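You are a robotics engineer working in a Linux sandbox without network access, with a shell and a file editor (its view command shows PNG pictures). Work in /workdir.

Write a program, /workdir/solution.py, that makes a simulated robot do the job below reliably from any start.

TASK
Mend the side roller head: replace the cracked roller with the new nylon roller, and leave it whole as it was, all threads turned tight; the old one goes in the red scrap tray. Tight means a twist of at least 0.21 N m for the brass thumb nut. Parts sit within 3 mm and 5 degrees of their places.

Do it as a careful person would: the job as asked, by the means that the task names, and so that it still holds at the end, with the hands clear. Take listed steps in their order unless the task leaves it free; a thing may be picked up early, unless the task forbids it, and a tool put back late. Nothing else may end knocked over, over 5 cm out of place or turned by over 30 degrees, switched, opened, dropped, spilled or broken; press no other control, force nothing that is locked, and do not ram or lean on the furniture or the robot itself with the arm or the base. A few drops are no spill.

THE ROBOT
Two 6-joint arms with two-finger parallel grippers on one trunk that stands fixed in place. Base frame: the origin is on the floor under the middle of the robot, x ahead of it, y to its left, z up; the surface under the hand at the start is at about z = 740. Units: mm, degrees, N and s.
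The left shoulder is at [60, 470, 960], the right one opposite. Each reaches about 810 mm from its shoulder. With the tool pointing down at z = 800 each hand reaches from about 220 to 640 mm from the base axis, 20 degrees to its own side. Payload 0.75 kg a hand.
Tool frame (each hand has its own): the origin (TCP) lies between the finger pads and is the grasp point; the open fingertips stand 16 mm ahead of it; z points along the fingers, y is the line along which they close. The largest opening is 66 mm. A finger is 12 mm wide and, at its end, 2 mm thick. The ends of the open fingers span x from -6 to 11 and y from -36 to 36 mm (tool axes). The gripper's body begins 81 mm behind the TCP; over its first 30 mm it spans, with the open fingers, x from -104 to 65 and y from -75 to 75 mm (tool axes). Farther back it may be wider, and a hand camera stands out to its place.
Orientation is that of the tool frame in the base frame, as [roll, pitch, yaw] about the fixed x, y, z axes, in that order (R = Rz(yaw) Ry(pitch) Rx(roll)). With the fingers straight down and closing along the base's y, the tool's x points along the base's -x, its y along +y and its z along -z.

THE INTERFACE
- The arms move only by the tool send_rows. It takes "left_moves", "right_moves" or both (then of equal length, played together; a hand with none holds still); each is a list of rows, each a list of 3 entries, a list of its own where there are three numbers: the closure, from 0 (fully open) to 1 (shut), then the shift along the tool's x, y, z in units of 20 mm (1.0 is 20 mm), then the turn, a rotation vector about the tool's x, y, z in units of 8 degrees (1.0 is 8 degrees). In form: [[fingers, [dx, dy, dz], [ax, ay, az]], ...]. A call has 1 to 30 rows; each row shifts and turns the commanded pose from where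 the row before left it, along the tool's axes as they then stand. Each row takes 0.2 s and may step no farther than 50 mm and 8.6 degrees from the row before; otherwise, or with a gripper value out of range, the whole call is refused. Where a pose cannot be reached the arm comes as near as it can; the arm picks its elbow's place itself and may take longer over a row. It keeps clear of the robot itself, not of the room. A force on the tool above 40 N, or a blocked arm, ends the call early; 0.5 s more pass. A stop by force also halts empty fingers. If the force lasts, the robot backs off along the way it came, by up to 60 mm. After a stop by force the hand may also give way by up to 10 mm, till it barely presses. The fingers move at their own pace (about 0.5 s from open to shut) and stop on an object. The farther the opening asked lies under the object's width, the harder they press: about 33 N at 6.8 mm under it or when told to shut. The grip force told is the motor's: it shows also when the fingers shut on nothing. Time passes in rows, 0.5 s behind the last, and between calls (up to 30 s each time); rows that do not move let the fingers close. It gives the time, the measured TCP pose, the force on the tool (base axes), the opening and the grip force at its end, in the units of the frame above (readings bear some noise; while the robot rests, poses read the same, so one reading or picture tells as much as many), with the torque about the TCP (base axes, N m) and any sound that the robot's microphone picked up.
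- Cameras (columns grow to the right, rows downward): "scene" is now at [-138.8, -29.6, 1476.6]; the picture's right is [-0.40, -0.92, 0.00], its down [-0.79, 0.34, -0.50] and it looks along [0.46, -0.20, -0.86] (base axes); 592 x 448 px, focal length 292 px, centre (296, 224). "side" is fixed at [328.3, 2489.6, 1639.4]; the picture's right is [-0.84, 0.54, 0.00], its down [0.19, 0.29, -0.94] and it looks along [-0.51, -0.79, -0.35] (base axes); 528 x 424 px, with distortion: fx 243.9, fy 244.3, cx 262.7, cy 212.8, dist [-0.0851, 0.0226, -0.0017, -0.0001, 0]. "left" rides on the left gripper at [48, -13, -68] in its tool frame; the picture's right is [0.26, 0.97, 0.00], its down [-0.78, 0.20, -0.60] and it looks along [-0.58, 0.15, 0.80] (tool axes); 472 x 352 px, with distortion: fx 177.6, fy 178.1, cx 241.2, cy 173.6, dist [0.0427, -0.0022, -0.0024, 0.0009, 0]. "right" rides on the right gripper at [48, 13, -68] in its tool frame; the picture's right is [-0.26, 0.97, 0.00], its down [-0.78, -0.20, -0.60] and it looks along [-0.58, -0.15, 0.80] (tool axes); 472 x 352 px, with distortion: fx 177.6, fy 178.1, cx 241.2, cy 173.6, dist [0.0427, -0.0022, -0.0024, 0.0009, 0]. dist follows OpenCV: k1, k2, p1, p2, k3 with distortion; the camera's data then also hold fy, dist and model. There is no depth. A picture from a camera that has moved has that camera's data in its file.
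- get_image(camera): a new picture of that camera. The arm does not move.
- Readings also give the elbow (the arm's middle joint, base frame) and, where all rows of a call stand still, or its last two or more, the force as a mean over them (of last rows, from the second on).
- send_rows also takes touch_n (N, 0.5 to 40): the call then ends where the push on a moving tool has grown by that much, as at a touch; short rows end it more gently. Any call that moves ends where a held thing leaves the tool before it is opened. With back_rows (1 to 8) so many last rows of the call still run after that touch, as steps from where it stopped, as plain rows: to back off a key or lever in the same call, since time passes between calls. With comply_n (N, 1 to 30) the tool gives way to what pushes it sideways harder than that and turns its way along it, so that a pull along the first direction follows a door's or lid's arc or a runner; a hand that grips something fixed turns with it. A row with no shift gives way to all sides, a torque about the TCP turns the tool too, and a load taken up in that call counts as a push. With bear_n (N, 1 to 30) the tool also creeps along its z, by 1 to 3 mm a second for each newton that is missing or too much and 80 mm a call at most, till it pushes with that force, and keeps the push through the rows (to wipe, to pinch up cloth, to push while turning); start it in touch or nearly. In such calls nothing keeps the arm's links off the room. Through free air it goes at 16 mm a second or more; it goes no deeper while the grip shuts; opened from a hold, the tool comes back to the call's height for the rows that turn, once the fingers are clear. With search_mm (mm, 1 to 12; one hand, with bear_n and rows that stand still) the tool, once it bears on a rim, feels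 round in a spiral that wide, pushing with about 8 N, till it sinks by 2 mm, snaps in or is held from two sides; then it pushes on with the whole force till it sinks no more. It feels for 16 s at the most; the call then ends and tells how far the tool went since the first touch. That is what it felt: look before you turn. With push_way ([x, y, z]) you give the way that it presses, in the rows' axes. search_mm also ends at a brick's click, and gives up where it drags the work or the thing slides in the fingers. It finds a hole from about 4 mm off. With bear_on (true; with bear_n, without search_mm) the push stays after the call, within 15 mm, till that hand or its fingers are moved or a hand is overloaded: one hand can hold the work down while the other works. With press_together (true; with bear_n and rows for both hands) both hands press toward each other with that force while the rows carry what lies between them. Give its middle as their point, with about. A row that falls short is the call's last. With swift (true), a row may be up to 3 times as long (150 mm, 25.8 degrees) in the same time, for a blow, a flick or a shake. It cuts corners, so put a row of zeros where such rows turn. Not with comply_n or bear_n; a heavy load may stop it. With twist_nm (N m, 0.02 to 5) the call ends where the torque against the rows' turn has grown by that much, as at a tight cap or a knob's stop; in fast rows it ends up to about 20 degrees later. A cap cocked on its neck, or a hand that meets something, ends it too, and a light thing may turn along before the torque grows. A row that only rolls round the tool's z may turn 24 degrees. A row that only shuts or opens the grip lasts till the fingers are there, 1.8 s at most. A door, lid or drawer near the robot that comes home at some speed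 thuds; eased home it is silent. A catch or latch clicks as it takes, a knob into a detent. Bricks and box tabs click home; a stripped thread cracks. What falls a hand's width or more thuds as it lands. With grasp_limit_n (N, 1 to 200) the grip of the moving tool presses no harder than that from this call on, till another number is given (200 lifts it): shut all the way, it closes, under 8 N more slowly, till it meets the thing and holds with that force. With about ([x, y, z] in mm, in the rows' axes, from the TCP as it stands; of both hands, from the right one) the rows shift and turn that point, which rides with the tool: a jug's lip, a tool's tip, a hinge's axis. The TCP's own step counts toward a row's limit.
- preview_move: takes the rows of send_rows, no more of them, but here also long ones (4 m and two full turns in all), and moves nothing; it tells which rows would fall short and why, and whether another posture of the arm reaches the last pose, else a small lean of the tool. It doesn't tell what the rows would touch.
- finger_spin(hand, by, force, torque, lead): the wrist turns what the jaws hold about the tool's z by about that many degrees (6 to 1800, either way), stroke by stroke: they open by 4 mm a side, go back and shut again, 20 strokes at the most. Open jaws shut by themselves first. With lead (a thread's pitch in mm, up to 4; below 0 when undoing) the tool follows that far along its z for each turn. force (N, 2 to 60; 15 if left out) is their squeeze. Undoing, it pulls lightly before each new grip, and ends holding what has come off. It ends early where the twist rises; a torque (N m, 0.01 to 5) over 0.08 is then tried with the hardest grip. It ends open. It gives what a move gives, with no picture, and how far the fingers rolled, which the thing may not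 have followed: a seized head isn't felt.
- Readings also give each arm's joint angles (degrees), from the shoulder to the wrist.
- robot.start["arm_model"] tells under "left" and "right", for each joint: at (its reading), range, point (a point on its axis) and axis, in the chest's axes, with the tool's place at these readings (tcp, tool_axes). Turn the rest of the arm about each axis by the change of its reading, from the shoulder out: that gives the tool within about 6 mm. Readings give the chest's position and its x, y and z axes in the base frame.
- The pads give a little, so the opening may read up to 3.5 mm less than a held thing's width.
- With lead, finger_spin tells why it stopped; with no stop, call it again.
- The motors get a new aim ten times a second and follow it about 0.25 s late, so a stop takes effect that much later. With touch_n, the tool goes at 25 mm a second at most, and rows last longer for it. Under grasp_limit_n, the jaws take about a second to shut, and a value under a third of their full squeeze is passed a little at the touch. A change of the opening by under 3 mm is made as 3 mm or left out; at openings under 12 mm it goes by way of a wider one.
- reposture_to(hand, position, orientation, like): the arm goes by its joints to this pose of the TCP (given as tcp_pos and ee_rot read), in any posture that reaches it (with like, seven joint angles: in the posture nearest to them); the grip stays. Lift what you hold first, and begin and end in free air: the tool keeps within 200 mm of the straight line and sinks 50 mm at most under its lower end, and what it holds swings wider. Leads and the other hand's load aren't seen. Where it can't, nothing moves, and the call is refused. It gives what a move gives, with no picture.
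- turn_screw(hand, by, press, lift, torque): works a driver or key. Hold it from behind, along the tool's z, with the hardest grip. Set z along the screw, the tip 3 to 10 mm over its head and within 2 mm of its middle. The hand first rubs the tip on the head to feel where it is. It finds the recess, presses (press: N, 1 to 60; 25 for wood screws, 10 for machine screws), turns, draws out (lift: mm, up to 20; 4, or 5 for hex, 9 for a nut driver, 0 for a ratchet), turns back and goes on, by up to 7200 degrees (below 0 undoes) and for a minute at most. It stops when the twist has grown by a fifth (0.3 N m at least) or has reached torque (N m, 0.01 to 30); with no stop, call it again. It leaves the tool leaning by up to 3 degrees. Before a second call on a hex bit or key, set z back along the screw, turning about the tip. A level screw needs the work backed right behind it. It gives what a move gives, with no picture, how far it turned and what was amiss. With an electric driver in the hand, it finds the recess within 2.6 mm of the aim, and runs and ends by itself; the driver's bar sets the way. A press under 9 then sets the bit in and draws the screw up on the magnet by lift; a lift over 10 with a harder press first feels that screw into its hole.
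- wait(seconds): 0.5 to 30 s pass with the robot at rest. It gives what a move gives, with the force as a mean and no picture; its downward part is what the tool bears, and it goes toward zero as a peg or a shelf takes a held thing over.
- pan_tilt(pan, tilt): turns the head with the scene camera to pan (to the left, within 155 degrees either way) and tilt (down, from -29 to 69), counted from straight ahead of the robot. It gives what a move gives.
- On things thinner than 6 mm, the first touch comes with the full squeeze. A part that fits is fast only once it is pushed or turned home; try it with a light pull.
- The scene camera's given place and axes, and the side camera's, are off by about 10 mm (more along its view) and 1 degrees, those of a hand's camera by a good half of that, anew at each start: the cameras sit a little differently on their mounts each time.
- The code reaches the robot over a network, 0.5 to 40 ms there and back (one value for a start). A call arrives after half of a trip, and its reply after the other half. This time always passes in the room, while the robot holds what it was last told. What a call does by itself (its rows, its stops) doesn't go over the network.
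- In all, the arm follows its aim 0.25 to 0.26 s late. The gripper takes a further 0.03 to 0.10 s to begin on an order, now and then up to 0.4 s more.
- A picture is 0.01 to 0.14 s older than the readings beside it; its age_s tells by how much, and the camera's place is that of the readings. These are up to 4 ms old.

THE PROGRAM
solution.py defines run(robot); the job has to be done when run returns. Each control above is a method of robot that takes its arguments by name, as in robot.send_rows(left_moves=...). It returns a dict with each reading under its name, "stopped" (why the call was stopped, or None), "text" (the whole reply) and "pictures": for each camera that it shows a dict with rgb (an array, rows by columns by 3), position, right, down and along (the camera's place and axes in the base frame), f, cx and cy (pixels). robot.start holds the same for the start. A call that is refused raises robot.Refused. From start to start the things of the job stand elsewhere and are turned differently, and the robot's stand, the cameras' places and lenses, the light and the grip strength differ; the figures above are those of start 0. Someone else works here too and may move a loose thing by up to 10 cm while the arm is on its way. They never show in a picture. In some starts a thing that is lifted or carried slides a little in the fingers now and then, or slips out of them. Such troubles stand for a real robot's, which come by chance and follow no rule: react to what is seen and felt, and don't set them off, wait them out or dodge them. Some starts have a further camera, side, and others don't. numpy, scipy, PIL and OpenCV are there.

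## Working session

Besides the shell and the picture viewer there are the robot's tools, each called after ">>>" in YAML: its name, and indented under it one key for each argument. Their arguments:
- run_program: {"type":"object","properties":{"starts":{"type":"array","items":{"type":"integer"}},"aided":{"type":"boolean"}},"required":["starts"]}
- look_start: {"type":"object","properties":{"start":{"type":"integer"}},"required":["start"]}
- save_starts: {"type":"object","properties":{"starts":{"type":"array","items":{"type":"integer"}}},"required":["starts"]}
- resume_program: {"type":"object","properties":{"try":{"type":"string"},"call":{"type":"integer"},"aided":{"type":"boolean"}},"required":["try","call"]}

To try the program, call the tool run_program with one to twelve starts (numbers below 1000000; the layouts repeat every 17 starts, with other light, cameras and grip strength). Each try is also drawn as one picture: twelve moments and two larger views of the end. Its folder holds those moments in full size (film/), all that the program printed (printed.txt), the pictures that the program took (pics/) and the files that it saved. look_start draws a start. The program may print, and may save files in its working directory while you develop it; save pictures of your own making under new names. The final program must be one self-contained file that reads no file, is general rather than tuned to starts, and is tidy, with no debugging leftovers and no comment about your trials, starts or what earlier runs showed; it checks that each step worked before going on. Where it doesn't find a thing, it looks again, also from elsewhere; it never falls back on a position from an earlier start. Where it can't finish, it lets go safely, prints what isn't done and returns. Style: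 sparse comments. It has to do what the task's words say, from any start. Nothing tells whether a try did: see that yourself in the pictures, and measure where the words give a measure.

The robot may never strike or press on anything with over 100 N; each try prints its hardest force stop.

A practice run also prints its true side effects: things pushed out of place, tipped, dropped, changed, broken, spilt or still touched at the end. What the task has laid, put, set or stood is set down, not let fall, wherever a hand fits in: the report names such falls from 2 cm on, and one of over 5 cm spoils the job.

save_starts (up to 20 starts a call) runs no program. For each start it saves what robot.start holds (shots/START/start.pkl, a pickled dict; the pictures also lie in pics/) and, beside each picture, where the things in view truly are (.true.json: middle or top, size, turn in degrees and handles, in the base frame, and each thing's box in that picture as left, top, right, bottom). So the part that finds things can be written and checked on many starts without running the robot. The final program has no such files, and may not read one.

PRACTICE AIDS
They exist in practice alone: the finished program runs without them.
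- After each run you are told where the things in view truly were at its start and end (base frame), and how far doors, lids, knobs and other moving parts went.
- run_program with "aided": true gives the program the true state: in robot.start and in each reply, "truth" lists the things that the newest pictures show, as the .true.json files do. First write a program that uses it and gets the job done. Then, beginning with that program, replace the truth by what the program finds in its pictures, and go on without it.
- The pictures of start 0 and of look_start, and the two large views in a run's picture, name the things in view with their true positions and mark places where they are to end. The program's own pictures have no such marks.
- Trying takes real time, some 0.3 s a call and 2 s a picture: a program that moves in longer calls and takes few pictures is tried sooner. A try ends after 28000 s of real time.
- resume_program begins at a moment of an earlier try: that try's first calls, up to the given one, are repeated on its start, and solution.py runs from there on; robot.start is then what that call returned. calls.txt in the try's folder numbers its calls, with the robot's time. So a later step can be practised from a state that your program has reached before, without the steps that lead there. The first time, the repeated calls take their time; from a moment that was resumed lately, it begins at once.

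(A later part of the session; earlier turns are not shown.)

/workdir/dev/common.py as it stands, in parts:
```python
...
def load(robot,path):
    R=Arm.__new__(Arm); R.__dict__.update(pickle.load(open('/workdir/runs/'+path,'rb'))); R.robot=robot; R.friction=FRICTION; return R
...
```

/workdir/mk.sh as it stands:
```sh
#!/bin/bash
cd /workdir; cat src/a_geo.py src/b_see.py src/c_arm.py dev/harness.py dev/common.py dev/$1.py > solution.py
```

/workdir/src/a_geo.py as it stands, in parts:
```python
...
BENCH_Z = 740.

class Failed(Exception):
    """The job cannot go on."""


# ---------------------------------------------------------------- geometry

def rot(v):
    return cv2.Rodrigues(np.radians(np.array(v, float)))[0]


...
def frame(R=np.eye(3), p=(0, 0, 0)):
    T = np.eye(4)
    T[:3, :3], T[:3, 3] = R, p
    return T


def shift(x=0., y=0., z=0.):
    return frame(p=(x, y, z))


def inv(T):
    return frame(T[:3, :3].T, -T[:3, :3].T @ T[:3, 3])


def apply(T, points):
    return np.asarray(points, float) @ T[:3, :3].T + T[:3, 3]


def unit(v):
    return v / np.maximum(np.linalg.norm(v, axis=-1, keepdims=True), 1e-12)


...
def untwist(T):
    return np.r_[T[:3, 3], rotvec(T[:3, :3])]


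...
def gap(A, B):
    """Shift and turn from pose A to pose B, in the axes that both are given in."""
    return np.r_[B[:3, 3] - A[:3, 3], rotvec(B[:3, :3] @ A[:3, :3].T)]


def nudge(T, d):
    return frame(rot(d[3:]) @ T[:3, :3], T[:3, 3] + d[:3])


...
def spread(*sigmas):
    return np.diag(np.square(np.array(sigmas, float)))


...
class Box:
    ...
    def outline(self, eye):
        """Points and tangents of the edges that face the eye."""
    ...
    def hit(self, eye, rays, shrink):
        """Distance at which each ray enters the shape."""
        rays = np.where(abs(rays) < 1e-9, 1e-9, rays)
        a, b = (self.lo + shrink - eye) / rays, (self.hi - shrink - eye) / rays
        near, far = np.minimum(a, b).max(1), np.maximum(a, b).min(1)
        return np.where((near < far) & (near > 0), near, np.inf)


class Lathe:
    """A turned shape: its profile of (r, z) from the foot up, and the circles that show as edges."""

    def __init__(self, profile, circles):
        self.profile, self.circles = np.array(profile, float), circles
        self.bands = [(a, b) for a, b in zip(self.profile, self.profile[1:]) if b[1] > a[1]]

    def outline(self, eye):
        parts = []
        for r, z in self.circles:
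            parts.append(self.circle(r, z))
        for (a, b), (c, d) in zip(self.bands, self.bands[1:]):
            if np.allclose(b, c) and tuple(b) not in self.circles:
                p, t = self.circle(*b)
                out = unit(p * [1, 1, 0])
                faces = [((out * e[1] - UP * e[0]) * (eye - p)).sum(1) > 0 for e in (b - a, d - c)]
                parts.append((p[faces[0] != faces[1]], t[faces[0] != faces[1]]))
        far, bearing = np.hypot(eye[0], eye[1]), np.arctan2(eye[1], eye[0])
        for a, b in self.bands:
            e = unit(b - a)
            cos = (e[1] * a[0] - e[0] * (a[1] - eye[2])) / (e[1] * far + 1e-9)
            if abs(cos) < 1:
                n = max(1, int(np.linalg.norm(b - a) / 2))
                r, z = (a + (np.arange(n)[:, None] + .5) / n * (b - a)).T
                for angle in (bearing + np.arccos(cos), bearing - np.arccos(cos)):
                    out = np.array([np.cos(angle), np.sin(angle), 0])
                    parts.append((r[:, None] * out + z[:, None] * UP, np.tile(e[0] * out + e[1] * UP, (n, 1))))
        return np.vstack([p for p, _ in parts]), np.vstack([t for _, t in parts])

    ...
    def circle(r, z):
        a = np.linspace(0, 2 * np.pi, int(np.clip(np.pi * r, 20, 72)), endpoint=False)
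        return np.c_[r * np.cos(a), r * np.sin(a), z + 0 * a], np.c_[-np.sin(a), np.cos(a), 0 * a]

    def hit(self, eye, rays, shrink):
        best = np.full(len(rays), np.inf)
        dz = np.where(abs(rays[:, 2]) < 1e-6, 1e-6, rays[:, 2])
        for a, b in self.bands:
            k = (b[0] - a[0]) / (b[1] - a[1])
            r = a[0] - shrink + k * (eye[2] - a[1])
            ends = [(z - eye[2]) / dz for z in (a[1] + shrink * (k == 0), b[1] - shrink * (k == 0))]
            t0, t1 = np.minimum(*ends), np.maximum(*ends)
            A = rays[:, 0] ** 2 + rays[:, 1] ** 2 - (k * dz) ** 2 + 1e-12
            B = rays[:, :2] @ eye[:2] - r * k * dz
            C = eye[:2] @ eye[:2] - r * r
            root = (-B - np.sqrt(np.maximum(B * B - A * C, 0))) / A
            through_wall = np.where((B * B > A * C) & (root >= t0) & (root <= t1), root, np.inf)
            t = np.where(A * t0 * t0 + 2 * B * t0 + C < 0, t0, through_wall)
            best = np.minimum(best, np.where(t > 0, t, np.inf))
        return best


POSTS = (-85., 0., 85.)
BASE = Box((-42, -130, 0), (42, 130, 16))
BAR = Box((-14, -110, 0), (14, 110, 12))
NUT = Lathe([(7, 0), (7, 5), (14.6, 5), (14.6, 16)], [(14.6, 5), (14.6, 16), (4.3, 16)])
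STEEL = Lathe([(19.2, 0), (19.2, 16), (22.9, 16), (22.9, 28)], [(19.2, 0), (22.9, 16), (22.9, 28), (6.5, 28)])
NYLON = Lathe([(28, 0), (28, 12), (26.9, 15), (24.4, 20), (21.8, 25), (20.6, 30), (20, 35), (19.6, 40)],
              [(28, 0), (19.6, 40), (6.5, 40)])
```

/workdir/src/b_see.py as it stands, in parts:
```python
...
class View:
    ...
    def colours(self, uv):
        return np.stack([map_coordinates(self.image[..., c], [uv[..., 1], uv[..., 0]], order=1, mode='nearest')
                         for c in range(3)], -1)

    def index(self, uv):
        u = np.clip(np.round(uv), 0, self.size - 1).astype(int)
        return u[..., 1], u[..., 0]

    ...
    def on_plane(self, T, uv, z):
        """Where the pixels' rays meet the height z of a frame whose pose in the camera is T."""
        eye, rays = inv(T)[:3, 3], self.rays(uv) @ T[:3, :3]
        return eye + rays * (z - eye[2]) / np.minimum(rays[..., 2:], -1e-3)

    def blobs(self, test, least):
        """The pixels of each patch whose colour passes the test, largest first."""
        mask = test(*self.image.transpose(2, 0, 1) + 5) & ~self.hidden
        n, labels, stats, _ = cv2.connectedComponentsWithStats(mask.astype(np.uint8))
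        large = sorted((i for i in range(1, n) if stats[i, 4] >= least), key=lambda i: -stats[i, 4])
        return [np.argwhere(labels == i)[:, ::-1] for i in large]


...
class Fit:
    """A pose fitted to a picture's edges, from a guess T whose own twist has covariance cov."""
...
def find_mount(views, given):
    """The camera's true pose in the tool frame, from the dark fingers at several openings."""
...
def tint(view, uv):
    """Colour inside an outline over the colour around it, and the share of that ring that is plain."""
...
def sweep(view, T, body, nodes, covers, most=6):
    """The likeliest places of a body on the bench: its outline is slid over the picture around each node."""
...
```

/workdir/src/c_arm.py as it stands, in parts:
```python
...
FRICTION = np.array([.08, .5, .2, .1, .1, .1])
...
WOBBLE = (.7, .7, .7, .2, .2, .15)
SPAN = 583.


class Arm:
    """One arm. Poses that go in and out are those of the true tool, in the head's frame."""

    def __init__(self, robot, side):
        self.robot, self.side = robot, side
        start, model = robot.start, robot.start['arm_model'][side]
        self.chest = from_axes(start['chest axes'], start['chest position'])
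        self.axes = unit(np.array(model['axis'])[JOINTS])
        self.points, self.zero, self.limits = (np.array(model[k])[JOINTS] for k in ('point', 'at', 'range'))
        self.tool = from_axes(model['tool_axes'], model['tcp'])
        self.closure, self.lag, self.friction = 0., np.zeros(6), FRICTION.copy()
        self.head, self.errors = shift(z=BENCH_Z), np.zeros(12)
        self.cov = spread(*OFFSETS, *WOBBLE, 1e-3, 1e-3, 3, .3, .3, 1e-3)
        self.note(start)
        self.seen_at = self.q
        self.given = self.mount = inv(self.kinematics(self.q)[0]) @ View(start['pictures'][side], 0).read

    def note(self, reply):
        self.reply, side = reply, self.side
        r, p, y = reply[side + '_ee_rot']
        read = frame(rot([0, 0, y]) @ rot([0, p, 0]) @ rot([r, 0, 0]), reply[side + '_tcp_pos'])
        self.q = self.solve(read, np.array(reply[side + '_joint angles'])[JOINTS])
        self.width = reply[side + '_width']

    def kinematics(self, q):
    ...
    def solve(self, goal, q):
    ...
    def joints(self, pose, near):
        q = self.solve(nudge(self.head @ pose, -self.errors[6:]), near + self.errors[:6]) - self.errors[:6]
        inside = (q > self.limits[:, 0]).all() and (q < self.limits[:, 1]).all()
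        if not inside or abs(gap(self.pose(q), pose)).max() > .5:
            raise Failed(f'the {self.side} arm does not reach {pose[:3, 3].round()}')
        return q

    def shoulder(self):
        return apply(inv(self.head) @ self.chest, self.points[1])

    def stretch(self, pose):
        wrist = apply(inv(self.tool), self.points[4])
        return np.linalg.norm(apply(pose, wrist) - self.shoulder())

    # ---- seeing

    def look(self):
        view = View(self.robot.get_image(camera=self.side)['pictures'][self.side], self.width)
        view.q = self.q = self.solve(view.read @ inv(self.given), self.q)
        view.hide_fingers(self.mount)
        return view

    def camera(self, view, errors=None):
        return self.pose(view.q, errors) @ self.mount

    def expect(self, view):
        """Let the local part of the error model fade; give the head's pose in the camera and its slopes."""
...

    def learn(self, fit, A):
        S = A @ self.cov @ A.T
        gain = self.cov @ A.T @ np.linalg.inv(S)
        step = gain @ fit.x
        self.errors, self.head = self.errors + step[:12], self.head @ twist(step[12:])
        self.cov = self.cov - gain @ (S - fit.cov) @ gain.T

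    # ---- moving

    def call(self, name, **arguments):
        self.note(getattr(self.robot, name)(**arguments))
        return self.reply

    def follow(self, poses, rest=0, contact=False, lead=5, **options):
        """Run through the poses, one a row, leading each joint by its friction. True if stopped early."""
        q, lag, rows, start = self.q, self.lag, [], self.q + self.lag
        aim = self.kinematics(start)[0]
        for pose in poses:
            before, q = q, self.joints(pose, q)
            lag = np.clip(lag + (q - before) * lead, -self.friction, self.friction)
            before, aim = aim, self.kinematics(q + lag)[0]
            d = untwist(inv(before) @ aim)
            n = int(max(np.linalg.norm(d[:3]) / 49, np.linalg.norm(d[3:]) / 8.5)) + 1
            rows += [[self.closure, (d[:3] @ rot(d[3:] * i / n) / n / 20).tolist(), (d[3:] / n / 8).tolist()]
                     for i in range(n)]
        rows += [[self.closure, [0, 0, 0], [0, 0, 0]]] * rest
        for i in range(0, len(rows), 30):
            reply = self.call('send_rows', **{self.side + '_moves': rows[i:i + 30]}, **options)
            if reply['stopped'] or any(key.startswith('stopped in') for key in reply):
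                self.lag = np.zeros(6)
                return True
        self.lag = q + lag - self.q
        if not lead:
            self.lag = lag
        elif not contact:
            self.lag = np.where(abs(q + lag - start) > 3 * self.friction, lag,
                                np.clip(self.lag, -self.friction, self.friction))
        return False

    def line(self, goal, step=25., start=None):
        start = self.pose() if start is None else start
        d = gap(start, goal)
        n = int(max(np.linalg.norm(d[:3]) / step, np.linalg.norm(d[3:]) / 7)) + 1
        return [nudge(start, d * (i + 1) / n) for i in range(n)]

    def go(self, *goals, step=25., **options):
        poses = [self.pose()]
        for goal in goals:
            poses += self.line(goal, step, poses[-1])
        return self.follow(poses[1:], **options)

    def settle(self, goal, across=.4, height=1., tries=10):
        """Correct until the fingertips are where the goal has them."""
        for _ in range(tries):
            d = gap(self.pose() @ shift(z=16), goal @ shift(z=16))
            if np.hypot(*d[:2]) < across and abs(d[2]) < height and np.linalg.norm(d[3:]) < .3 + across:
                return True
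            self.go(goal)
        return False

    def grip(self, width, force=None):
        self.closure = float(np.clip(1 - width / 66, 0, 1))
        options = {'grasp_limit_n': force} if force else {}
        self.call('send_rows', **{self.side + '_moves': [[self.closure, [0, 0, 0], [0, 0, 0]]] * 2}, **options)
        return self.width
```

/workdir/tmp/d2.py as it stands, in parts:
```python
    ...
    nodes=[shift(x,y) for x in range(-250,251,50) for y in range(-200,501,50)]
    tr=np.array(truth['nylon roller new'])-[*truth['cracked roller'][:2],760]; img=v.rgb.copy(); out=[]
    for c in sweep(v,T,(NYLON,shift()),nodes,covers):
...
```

View /workdir/tmp/sheet.png

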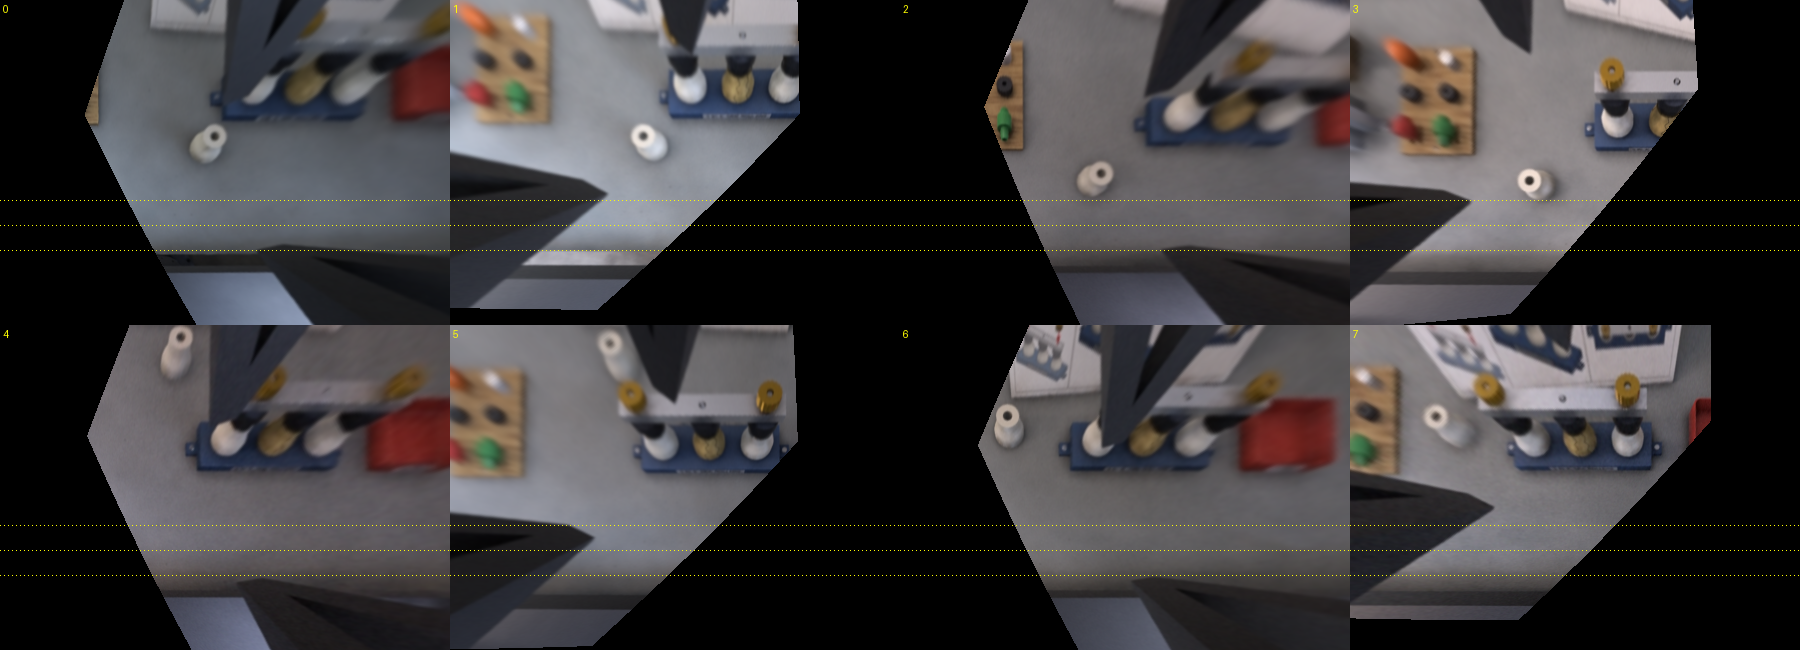

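```bash
cd /workdir; python - <<'EOF'
s=open('src/a_geo.py').read()
s=s.replace('''class Failed(Exception):
    """The job cannot go on."""
''','''class Failed(Exception):
    """The job cannot go on."""


class Slipped(Exception):
    """The held part has left the fingers."""
''')
s=s.replace('''def inv(T):''','''def yawed(angle):
    return frame(rot([0, 0, angle]))


def bearing(v):
    return np.degrees(np.arctan2(v[1], v[0]))


def apart(A, B):
    return np.hypot(*(A - B)[:2, 3])


def upright(T):
    return shift(*T[:3, 3]) @ yawed(bearing(T[:, 0]))


def inv(T):''')
s=s.replace("far, bearing = np.hypot(eye[0], eye[1]), np.arctan2(eye[1], eye[0])","far, way = np.hypot(eye[0], eye[1]), np.arctan2(eye[1], eye[0])")
s=s.replace("(bearing + np.arccos(cos), bearing - np.arccos(cos))","(way + np.arccos(cos), way - np.arccos(cos))")
s=s.replace("BAR = Box((-14, -110, 0), (14, 110, 12))","BAR = Box((-110, -14, 0), (110, 14, 12))")
s=s.replace("""        return np.where((near < far) & (near > 0), near, np.inf)
""","""        return np.where((near < far) & (near > 0), near, np.inf)

    def distance(self, points):
        return np.linalg.norm(points - np.clip(points, self.lo, self.hi), axis=1)
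""")
s=s.replace("""        self.bands = [""","""        r, height = self.profile.max(0)
        self.lo, self.hi = np.array([-r, -r, 0]), np.array([r, r, height])
        self.bands = [""")
s=s.replace("""        return best


POSTS""","""        return best

    def distance(self, points):
        out = np.hypot(points[:, 0], points[:, 1]) - self.hi[0]
        return np.hypot(np.maximum(out, 0), points[:, 2] - np.clip(points[:, 2], 0, self.hi[2]))


POSTS""")
open('src/a_geo.py','w').write(s)

s=open('src/c_arm.py').read()
head=s[:s.index('    # ---- moving')]
head=head.replace("SPAN = 583.","SPAN = 594.")
head=head.replace("self.closure, self.lag, self.friction = 0., np.zeros(6), FRICTION.copy()","self.closure, self.lag = 0., np.zeros(6)\n        self.load = self.held = None")
head=head.replace('''    # ---- seeing
''','''    def within_reach(self, pose):
        """The pose, drawn toward the shoulder as far as the arm's length demands."""
        while self.stretch(pose) > SPAN - 5:
            pose = shift(*3 * unit(self.shoulder() - pose[:3, 3])[:2]) @ pose
        return pose

    def facing(self, point):
        """An upright frame at the point whose x axis points to the shoulder."""
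        return shift(*point) @ yawed(bearing(self.shoulder() - point))

    def vantage(self, point, distance, lean=20):
        return self.within_reach(self.facing(point) @ pointing(lean) @ shift(z=-distance))

    # ---- seeing
''')
head=head.replace('''class Arm:''','''def pointing(lean):
    """The tool's turn in an upright frame: down, with its back leaning toward that frame's x."""
    return frame(rot([0, lean, 0]) @ rot([180, 0, 0]))


class Arm:''')
tail='''    # ---- moving

    def rows(self, rows, **options):
        """Send rows of (shift, turn) in the tool's axes. True if the move was stopped early."""
        moves = [[self.closure, (np.array(d[:3]) / 20).tolist(), (np.array(d[3:]) / 8).tolist()] for d in rows]
        for i in range(0, len(moves), 30):
            self.note(self.robot.send_rows(**{self.side + '_moves': moves[i:i + 30]}, **options))
            stopped = self.reply['stopped'] or any(key.startswith('stopped in') for key in self.reply)
            if stopped:
                self.lag = np.zeros(6)
            if self.load and abs(self.width - self.load.width) > 7:
                raise Slipped
            if stopped:
                return True
        return False

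    def steps(self, aims):
        aim, rows = self.kinematics(self.q + self.lag)[0], []
        for q in aims:
            before, aim = aim, self.kinematics(q)[0]
            d = untwist(inv(before) @ aim)
            n = int(max(np.linalg.norm(d[:3]) / 49, np.linalg.norm(d[3:]) / 8.5)) + 1
            rows += [np.r_[d[:3] @ rot(d[3:] * i / n), d[3:]] / n for i in range(n)]
        return rows

    def follow(self, poses, lead=5, first=(), **options):
        """Run through the poses, one a row, leading each joint by its friction. True if stopped early."""
        q, lag, aims, start = self.q, self.lag, [], self.q + self.lag
        for pose in poses:
            before, q = q, self.joints(pose, q)
            lag = np.clip(lag + (q - before) * lead, -FRICTION, FRICTION)
            aims.append(q + lag)
        if self.rows(list(first) + self.steps(aims), **options):
            return True
        self.lag = np.where(abs(q + lag - start) > 3 * FRICTION, lag, np.clip(q + lag - self.q, -FRICTION, FRICTION))
        return False

    def go(self, *goals, step=25., **options):
        poses = [self.pose()]
        for goal in goals:
            start, d = poses[-1], gap(poses[-1], goal)
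            n = int(max(np.linalg.norm(d[:3]) / step, np.linalg.norm(d[3:]) / 7)) + 1
            poses += [nudge(start, d * (i + 1) / n) for i in range(n)]
        return self.follow(poses[1:], **options)

    def glide(self, goal, short=0.):
        """Come down to the goal, or to so much above it. False if something is in the way.

        Waist and shoulder stick the most, so they keep still: the elbow lowers the hand, the wrist aims it."""
        tip, weights = shift(z=20), np.array([1, 1, 1, .02, .02, 1])
        for _ in range(16):
            here = self.pose() @ tip
            J = np.array([gap(here, self.pose(self.q + d) @ tip) * 100 for d in np.eye(6) / 100]).T
            down = np.r_[0, 0, 1, -np.linalg.solve(J[3:, 3:], J[3:, 2])]
            down /= -(J @ down)[2]
            ways = np.c_[down, np.eye(6)[:, 3:]]
            x = np.linalg.lstsq(J @ ways * weights[:, None], gap(here, goal @ tip) * weights, rcond=None)[0]
            if x[0] < short + 1.2:
                return True
            step = ways @ np.r_[np.clip(x[0] - short, 2, 5), .7 * x[1:]]
            aims = [self.q + self.lag + step * share for share in (.4, 1)]
            if self.rows(self.steps(aims)) or self.reply[self.side + '_ft_force'][2] > 14:
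                break
        return False

    def grip(self, width):
        self.closure = float(np.clip(1 - width / 66, 0, 1))
        self.rows([STILL] * 2)
        return self.width

    def twist_felt(self):
        return -self.kinematics(self.q)[0][:3, 2] @ self.reply[self.side + '_moment']
'''
head=head.replace("SPAN = 594.","SPAN = 594.\nSTILL = np.zeros(6)")
open('src/c_arm.py','w').write(head+tail)
EOF
cat > src/d_job.py <<'EOF'


# ---------------------------------------------------------------- parts

PITCH = 1.25
OVER_HEAD = 134.
HEAD = Box((-28, -113, 0), (28, 113, 121))
FOOT = Box((-42, -150, 0), (42, 150, 16))
TRAY = Box((-62, -72, 0), (62, 72, 30))
PLATFORM = Box((-300, -700, 0), (200, 700, 100))


def brass(r, g, b):
    return (r > 1.9 * b) & (g > 1.45 * b) & (g > .58 * r) & (r > 1.1 * g)


def red(r, g, b):
    return (r > 1.9 * g) & (r > 1.9 * b) & (g < 1.4 * b)


def gripper(width):
    """Points on the hull of the fingers, the gripper's body and the camera, in the tool frame."""
    fingers = [(x, side * min(width / 2 + 2 + .43 * back, 75), 16 - back) for back in range(0, 100, 12)
               for side in (-1, 1) for x in (-2 - .37 * back, 3, 8 + .2 * back)]
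    body = [(x, y, -81) for x in np.linspace(-104, 65, 8) for y in np.linspace(-75, 75, 7)]
    return np.array(fingers + body + [(x, y, -55) for x in (35, 65) for y in (-35, 0, 35)])


class Part:
    """A part: how it is gripped, how its colour compares with the bench's, its seat and where it is now."""

    def __init__(self, name, shape, tips, width, looks, seat, rim):
        self.name, self.shape, self.tips, self.width, self.looks = name, shape, tips, width, looks
        self.seat, self.rim, self.pose, self.on_head = seat, rim, seat, True
        self.opening = min(width + 20, 66)

    def grasp(self, lean):
        return shift(z=self.tips + 6) @ pointing(lean) @ shift(z=-10)

    def hull(self):
        x, y, z = self.shape.hi
        if self.shape is BAR:
            return np.array([(a, b, z / 2) for a in np.linspace(-x, x, 12) for b in (-y, y)])
        return Lathe.circle(x, z / 2)[0][::3]


def thumb_nut(name, y):
    return Part(name, NUT, 7, 29, lambda c: c[0] > 1.6 * c[2], shift(0, y, 105), 119)


def tie_bar():
    return Part('tie bar', BAR, 5, 28, lambda c: c[0] < 1.4 * c[2], shift(z=93) @ yawed(-90), 119)


def steel_roller(y):
    return Part('steel roller', STEEL, 13, 45.5, lambda c: c.max() < .8, shift(0, y, 64), 119 if y else 105)


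def nylon_roller(y):
    return Part('nylon roller', NYLON, 27, 42, lambda c: c.min() > 1.1, shift(0, y, 24), 119 if y else 105)


# ---------------------------------------------------------------- the job

class Job:
    def __init__(self, robot):
        self.robot = robot
        self.arms = self.left, self.right = Arm(robot, 'left'), Arm(robot, 'right')
        self.nuts = [thumb_nut('right thumb nut', POSTS[0]), thumb_nut('left thumb nut', POSTS[2])]
        self.bar = tie_bar()
        self.steels, self.nylons = [steel_roller(y) for y in POSTS], [nylon_roller(y) for y in POSTS]
        self.parts = self.nylons + self.steels + [self.bar] + self.nuts
        self.tray = self.active = None

    # ---- seeing

    def head_bodies(self, but=None):
        return [(BASE, shift())] + [(p.shape, p.pose) for p in self.parts if p.on_head and p is not but]

    def covers(self, arm, T=None, but=None):
        """What hides things in the picture: the held part and, given its pose T, the head."""
        held = [(arm.load.shape, inv(arm.mount) @ arm.held)] if arm.load else []
        return held + [(shape, T @ pose) for shape, pose in (self.head_bodies(but) if T is not None else [])]

    def observe(self, arm):
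        """Take a picture; measure the held part and correct the arm's model from what shows of the head."""
        view = arm.look()
        if arm.load:
            self.measure_load(arm, view)
        T, A = arm.expect(view)
        for slide in (0, 14):
            fit = Fit(view, T, A @ arm.cov @ A.T, self.head_bodies(), self.covers(arm), slide)
            view.anchored = fit.quality > .6 and fit.count > 120 and fit.surprise < 7
            if view.anchored:
                arm.learn(fit, A)
                break
        view.T = inv(arm.camera(view))
        return view

    def measure_load(self, arm, view):
        yaw = .5 if arm.load.shape is BAR else .01
        for slide, cov in ((0, spread(1.5, 1, 1.5, 2, 4, yaw)), (24, spread(5, 1, 5, 2, 10, yaw))):
            fit = Fit(view, inv(arm.mount) @ arm.held, cov, [(arm.load.shape, shift())], slide=slide)
            if fit.quality > .55:
                arm.held = arm.mount @ fit.T
                return

    def calibrate(self, arm):
        """Measure where the hand camera really sits."""
        for aim in ((380, 250), (330, 330), (420, 200)):
            self.travel(arm, arm.vantage([aim[0], aim[1] * np.sign(arm.shoulder()[1]), 0], 260, 10))
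            views = []
            for width in (18, 66):
                arm.grip(width)
                views.append(arm.look())
            arm.mount, quality = find_mount(views, arm.given)
            if quality > .8:
                return
        raise Failed(f'the {arm.side} camera does not make out its fingers')

    def find_head(self, arm, aims):
        """Look for two brass nuts at the right distance with the head's outline under them."""
        for aim in aims:
            self.travel(arm, arm.vantage([*aim, 60], 280, 28))
            view = arm.look()
            T, eye = inv(arm.camera(view)), arm.camera(view)[:3, 3]
            nuts = [view.on_plane(T, blob.mean(0), 118) for blob in view.blobs(brass, 25)[:8]]
            for p, q in combinations(nuts, 2):
                row = (q - p) * np.sign(q[1] - p[1])
                if not 130 < np.linalg.norm(row) < 220:
                    continue
                middle = eye + ((p + q) / 2 - eye) * 170 / np.linalg.norm(row)
                fit = Fit(view, T @ shift(*middle) @ yawed(bearing(row) - 90), spread(5, 5, 8, 3, 3, 3),
                          [(shape, shift(z=-118) @ pose) for shape, pose in self.head_bodies()],
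                          reaches=(8, 6, 4, 3, 2, 2))
                if fit.quality > .55:
                    arm.anchor(view, fit.T @ shift(z=-118))
                    self.travel(arm, arm.vantage([0, 0, 60], 200, 25))
                    view = self.observe(arm)
                    if view.anchored:
                        return view
                    raise Failed(f'the {arm.side} camera has lost sight of the head')
        raise Failed('the roller head is not to be seen')

    def find_cracked(self, view):
        """The post whose nylon roller has yellowed."""
        yellow = []
        for roller in self.nylons:
            uv = outline(view, view.T @ roller.seat, [(NYLON, shift())], self.covers(self.right, view.T, roller))[1]
            r, g, b = np.median(view.colours((uv + uv.mean(0)) / 2), 0) if len(uv) > 10 else np.ones(3)
            yellow.append((r + g) / (2 * b))
        if max(yellow) < 1.2 * np.median(yellow):
            raise Failed('none of the rollers looks cracked')
        return int(np.argmax(yellow))

    def find_tray(self, arm):
        aims = [(0, -230), (0, -380), (-130, -300), (0, 230), (-180, 0)]
        aims = aims if self.tray is None else [self.tray[:2, 3]] + aims
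        for _ in range(8):
            self.travel(arm, arm.vantage([*aims.pop(0), 0], 230, 20))
            view = self.observe(arm)
            for blob in view.blobs(red, 400)[:2]:
                middle, sides, angle = cv2.minAreaRect(view.on_plane(view.T, blob, 22)[:, :2].astype(np.float32))
                if 105 < min(sides) < 150 and 125 < max(sides) < 175:
                    self.tray = shift(*middle) @ yawed(angle + 90 * (sides[0] > sides[1]))
                    return
                if 50 < min(sides) and max(sides) < 200 and np.hypot(*middle) < 500:
                    aims.insert(0, np.array(middle) + 25 * unit(middle - arm.shoulder()[:2]))
            if not aims:
                break
        raise Failed('the scrap tray is not to be seen')

    def fit_part(self, arm, view, part, place, slide=0, scatter=5):
        """The part's pose near that place, and how well it shows there; None where it does not."""
        cov = spread(scatter, scatter, 3, 1, 1, 4 if part.shape is BAR else .01)
        bodies = [(part.shape, shift())]
        fit = Fit(view, view.T @ place, cov, bodies, self.covers(arm, view.T, part), slide)
        if fit.quality < .5:
            return None, 0
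        pose = inv(view.T) @ fit.T
        whole = len(silhouette(fit.T, bodies))
        others = [p for p in self.parts if p is not part and p.shape is part.shape]
        if fit.count < .4 * whole or not part.looks(tint(view, fit.uv)) or any(apart(p.pose, pose) < 20 for p in others):
            return None, 0
        return pose, fit.quality

    def spot(self, arm, view, part, radius):
        """Search this picture for the loose part, up to the radius from its last place."""
        last = upright(part.pose) @ shift(z=-part.pose[2, 3])
        pose, quality = self.fit_part(arm, view, part, last, 10)
        if quality < .68 and radius:
            grid = range(-radius, radius + 1, 50)
            yaws = range(-90, 90, 10) if part.shape is BAR else [0]
            nodes = [shift(x, y) @ last @ yawed(yaw) for x in grid for y in grid for yaw in yaws]
            places = sweep(view, view.T, (part.shape, shift()), nodes, self.covers(arm, view.T))
            fits = [self.fit_part(arm, view, part, place) for place in places]
            pose, quality = max(fits + [(None, 0)], key=lambda entry: entry[1])
        if quality >= .68:
            part.pose = upright(pose)
        return quality >= .68

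    def locate(self, arm, part):
        """Look for a loose part at its last place, then all around."""
        x, y = part.pose[:2, 3]
        for dx, dy, distance in ((0, 0, 150), (0, 0, 270), (0, 130, 270), (0, -130, 270), (130, 0, 270), (-100, 0, 270)):
            self.travel(arm, arm.vantage([x + dx, y + dy, 10], distance, 12))
            if self.spot(arm, self.observe(arm), part, 250):
                return
        raise Failed(f'the {part.name} is not to be seen')

    def find_new(self, part):
        aims = [(self.left, -70, 200), (self.left, 80, 230), (self.left, -130, 40), (self.left, -60, 380),
                (self.right, -120, -100), (self.right, 100, 0), (self.right, -100, -300)]
        for arm, x, y in aims:
            self.travel(arm, arm.vantage([x, y, 0], 290, 15))
            part.pose = shift(x, y)
            if self.spot(arm, self.observe(arm), part, 300):
                return
        raise Failed('the new nylon roller is not to be seen')

    def seated(self, arm, view, part, slack=2.):
        cov = spread(1.5, 1.5, 3, 1, 1, 1 if part.shape is BAR else .01)
        fit = Fit(view, view.T @ part.seat, cov, [(part.shape, shift())], self.covers(arm, view.T, part))
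        return fit.quality > .5 and np.linalg.norm(fit.x[:3]) < slack

    # ---- planning

    def room(self, arm, points, but):
        """The least distance from the points to the things on the bench."""
        things = [(HEAD, shift()), (FOOT, shift()), (PLATFORM, inv(arm.head) @ shift(z=BENCH_Z))]
        things += [(p.shape, p.pose) for p in self.parts if p is not but and not p.on_head]
        things += [] if self.tray is None else [(TRAY, self.tray)]
        return min(shape.distance(apply(inv(pose), points)).min() for shape, pose in things)

    def turned(self, arm, part, pose):
        return pose if part.shape is BAR else arm.facing(pose[:3, 3])

    def lean_for(self, arm, part, pose, height):
        """The least lean with which the arm holds the part at that height over the pose."""
        above = shift(z=height - pose[2, 3]) @ self.turned(arm, part, pose)
        return next((lean for lean in range(46) if arm.stretch(above @ part.grasp(lean)) <= SPAN), 90)

    def nearer(self, part, pose):
        return min(self.arms, key=lambda arm: arm.stretch(self.turned(arm, part, pose) @ part.grasp(0)))

    def plan_pick(self, arm, part, least):
        """The loose part's frame and the lean for a grip that is in reach and clear of everything else."""
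        start = self.turned(arm, part, part.pose)
        yaws = (0,) if part.shape is BAR else (0, 25, -25, 50, -50, 75, -75)
        choices = [(lean - least + abs(yaw) / 5, yaw, lean) for yaw in yaws for lean in range(least, 41, 2)]
        for margin in (12, 4):
            for _, yaw, lean in sorted(choices):
                grasp = start @ yawed(yaw) @ part.grasp(lean)
                if (arm.stretch(shift(z=40) @ grasp) <= SPAN
                        and self.room(arm, apply(grasp, gripper(part.opening)), part) > margin):
                    return start @ yawed(yaw), lean
        raise Failed(f'the {part.name} lies where the {arm.side} hand cannot take it')

    def free_places(self, arm, part, near, users):
        """Places on the bench for the held part, the nearest first, that all users reach."""
        grid = [shift(x, y) for x in range(-220, -79, 20) for y in range(-300, 301, 20)]
        for place in sorted(grid, key=lambda place: apart(place, near)):
            place = self.turned(arm, part, place @ yawed(bearing(part.seat[:, 0])))
            grasp = place @ inv(arm.held)
            if (arm.stretch(shift(z=OVER_HEAD) @ grasp) <= SPAN - 5
                    and all(self.lean_for(user, part, place, 100) <= 5 for user in users)
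                    and self.room(arm, apply(place, part.hull()), part) > 45
                    and self.room(arm, apply(grasp, gripper(part.opening)), part) > 18):
                yield place

    # ---- moving

    def park(self, arm):
        side = np.sign(arm.shoulder()[1])
        self.travel(arm, arm.facing(apply(inv(arm.head), [260, 350 * side, BENCH_Z + 260])) @ pointing(0))
        self.active = None

    def travel(self, arm, goal):
        """Go up, over everything that stands on the bench, and down to the goal."""
        if self.active not in (None, arm):
            self.park(self.active)
        self.active = arm
        low = [[0, 0, 20]] if not arm.load else apply(arm.held, arm.load.hull() * [1, 1, 0])
        path = []
        for pose in (arm.pose(), goal):
            rise = OVER_HEAD - apply(pose, low)[:, 2].min()
            if rise > 0 and apart(arm.pose(), goal) > 25:
                path.append(arm.within_reach(shift(z=rise) @ pose))
        if arm.go(*path, goal):
            raise Failed(f'the {arm.side} arm has met something on its way')

    def clasp(self, arm, part, pose):
        """Shut the fingers on the part. False if they do not hold it."""
        if abs(arm.grip(0) - part.width) > 4:
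            arm.grip(part.opening)
            return False
        arm.load, arm.held = part, inv(arm.pose()) @ pose
        part.on_head = False
        return True

    def let_go(self, arm, pose, on_head=False):
        part, arm.load = arm.load, None
        part.pose, part.on_head = pose, on_head
        arm.grip(part.opening)

    def rise(self, arm, height):
        arm.go(arm.within_reach(shift(z=height) @ arm.pose()), step=12)

    def reach_for(self, arm, part, grasp, over):
        """Bring the open fingers down around a part on the head."""
        self.travel(arm, arm.within_reach(shift(z=over + 50 - part.tips - part.pose[2, 3]) @ grasp))
        arm.grip(part.opening)
        self.observe(arm)
        arm.go(shift(z=max(over + 12 - part.tips - part.pose[2, 3], 24)) @ grasp, step=12)
        if not self.observe(arm).anchored:
            raise Failed(f'the {arm.side} camera has lost sight of the head')
        arm.go(shift(z=20) @ grasp, step=8, lead=1)
        if not arm.glide(grasp):
            raise Failed(f'something is in the way of the {part.name}')

    def draw_off(self, arm, part):
        """Lift the held part straight up off its post."""
        pose = upright(arm.pose() @ arm.held)
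        clear = shift(*(part.seat - pose)[:2, 3], part.rim + 14 - pose[2, 3]) @ pose @ inv(arm.held)
        for _ in range(4):
            arm.go(clear, step=6)
            if (arm.pose() @ arm.held)[2, 3] > part.rim + 6:
                self.observe(arm)
                return
        raise Failed(f'the {part.name} does not come off its post')

    def take_off(self, arm, part):
        lean = self.lean_for(arm, part, part.seat, part.rim + 20)
        pose = self.turned(arm, part, part.seat)
        for _ in range(3):
            self.reach_for(arm, part, pose @ part.grasp(lean), part.rim)
            if self.clasp(arm, part, pose):
                return self.draw_off(arm, part)
        raise Failed(f'the fingers find no hold on the {part.name}')

    def pick_up(self, arm, part, least=0):
        for _ in range(5):
            self.locate(arm, part)
            pose, lean = self.plan_pick(arm, part, least)
            self.travel(arm, shift(z=40) @ pose @ part.grasp(lean))
            arm.grip(part.opening)
            if not self.spot(arm, self.observe(arm), part, 0) or apart(part.pose, pose) > 10:
                continue
            pose = part.pose if part.shape is BAR else shift(*gap(pose, part.pose)[:3]) @ pose
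            arm.go(shift(z=20) @ pose @ part.grasp(lean), step=8, lead=1)
            if arm.glide(pose @ part.grasp(lean)) and self.clasp(arm, part, pose):
                self.rise(arm, 30)
                self.observe(arm)
                return
            self.rise(arm, 60)
        raise Failed(f'the fingers find no hold on the {part.name}')

    def lower(self, arm, pose, within=2.):
        """Lower the held part toward the pose until it bears on something; give its height over the pose."""
        height = (arm.pose() @ arm.held)[2, 3] - pose[2, 3]
        for _ in range(6):
            touched = arm.go(shift(z=-8) @ pose @ inv(arm.held), step=4, lead=0, touch_n=4)
            before, height = height, (arm.pose() @ arm.held)[2, 3] - pose[2, 3]
            if touched and height < within or before - height < 1:
                break
        return height

    def set_down(self, arm, place):
        """Stand the held part at the place. False if it meets something higher up."""
        self.travel(arm, shift(z=40) @ place @ inv(arm.held))
        self.observe(arm)
        arm.go(shift(z=15) @ place @ inv(arm.held), step=10)
        if self.lower(arm, place, 4) > 6:
            self.rise(arm, 30)
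            return False
        self.let_go(arm, upright(arm.pose() @ arm.held))
        self.rise(arm, 45)
        return True

    def put_aside(self, arm, near, users=()):
        part = arm.load
        taken = []
        for place in self.free_places(arm, part, near, users):
            if any(apart(place, other) < 50 for other in taken):
                continue
            if self.set_down(arm, place):
                return
            taken.append(place)
        raise Failed(f'there is no room on the bench for the {part.name}')

    def slip_on(self, arm, part, rest):
        """Put the held part over its post and lower it to the height where it rests."""
        for _ in range(5):
            seat = self.turned(arm, part, part.seat)
            rim, bottom = shift(z=part.rim - seat[2, 3]) @ seat, shift(z=rest - seat[2, 3]) @ seat
            self.travel(arm, arm.within_reach(shift(z=45) @ rim @ inv(arm.held)))
            self.observe(arm)
            arm.go(shift(z=26) @ rim @ inv(arm.held), step=10)
            if not self.observe(arm).anchored:
                continue
            arm.glide(rim @ inv(arm.held), 4)
            height = self.lower(arm, bottom)
            for _ in range(3):
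                if height < 2:
                    return
                down = (-arm.pose()[2, :3]).tolist()
                arm.rows([STILL] * 5, bear_n=5, search_mm=3, push_way=down)
                before, height = height, self.lower(arm, bottom)
                if before - height < 2 or apart(arm.pose() @ arm.held, seat) > 4:
                    break
            if height < 2 and apart(arm.pose() @ arm.held, seat) < 4:
                return
            self.draw_off(arm, part)
        raise Failed(f'the {part.name} does not go onto its post')

    def put_on(self, arm, part):
        self.pick_up(arm, part, self.lean_for(arm, part, part.seat, part.rim + 26))
        self.slip_on(arm, part, part.seat[2, 3])
        self.let_go(arm, part.seat, True)
        self.rise(arm, part.rim + 45 - part.seat[2, 3] - part.tips)
EOF
```

```text
(no output)
```

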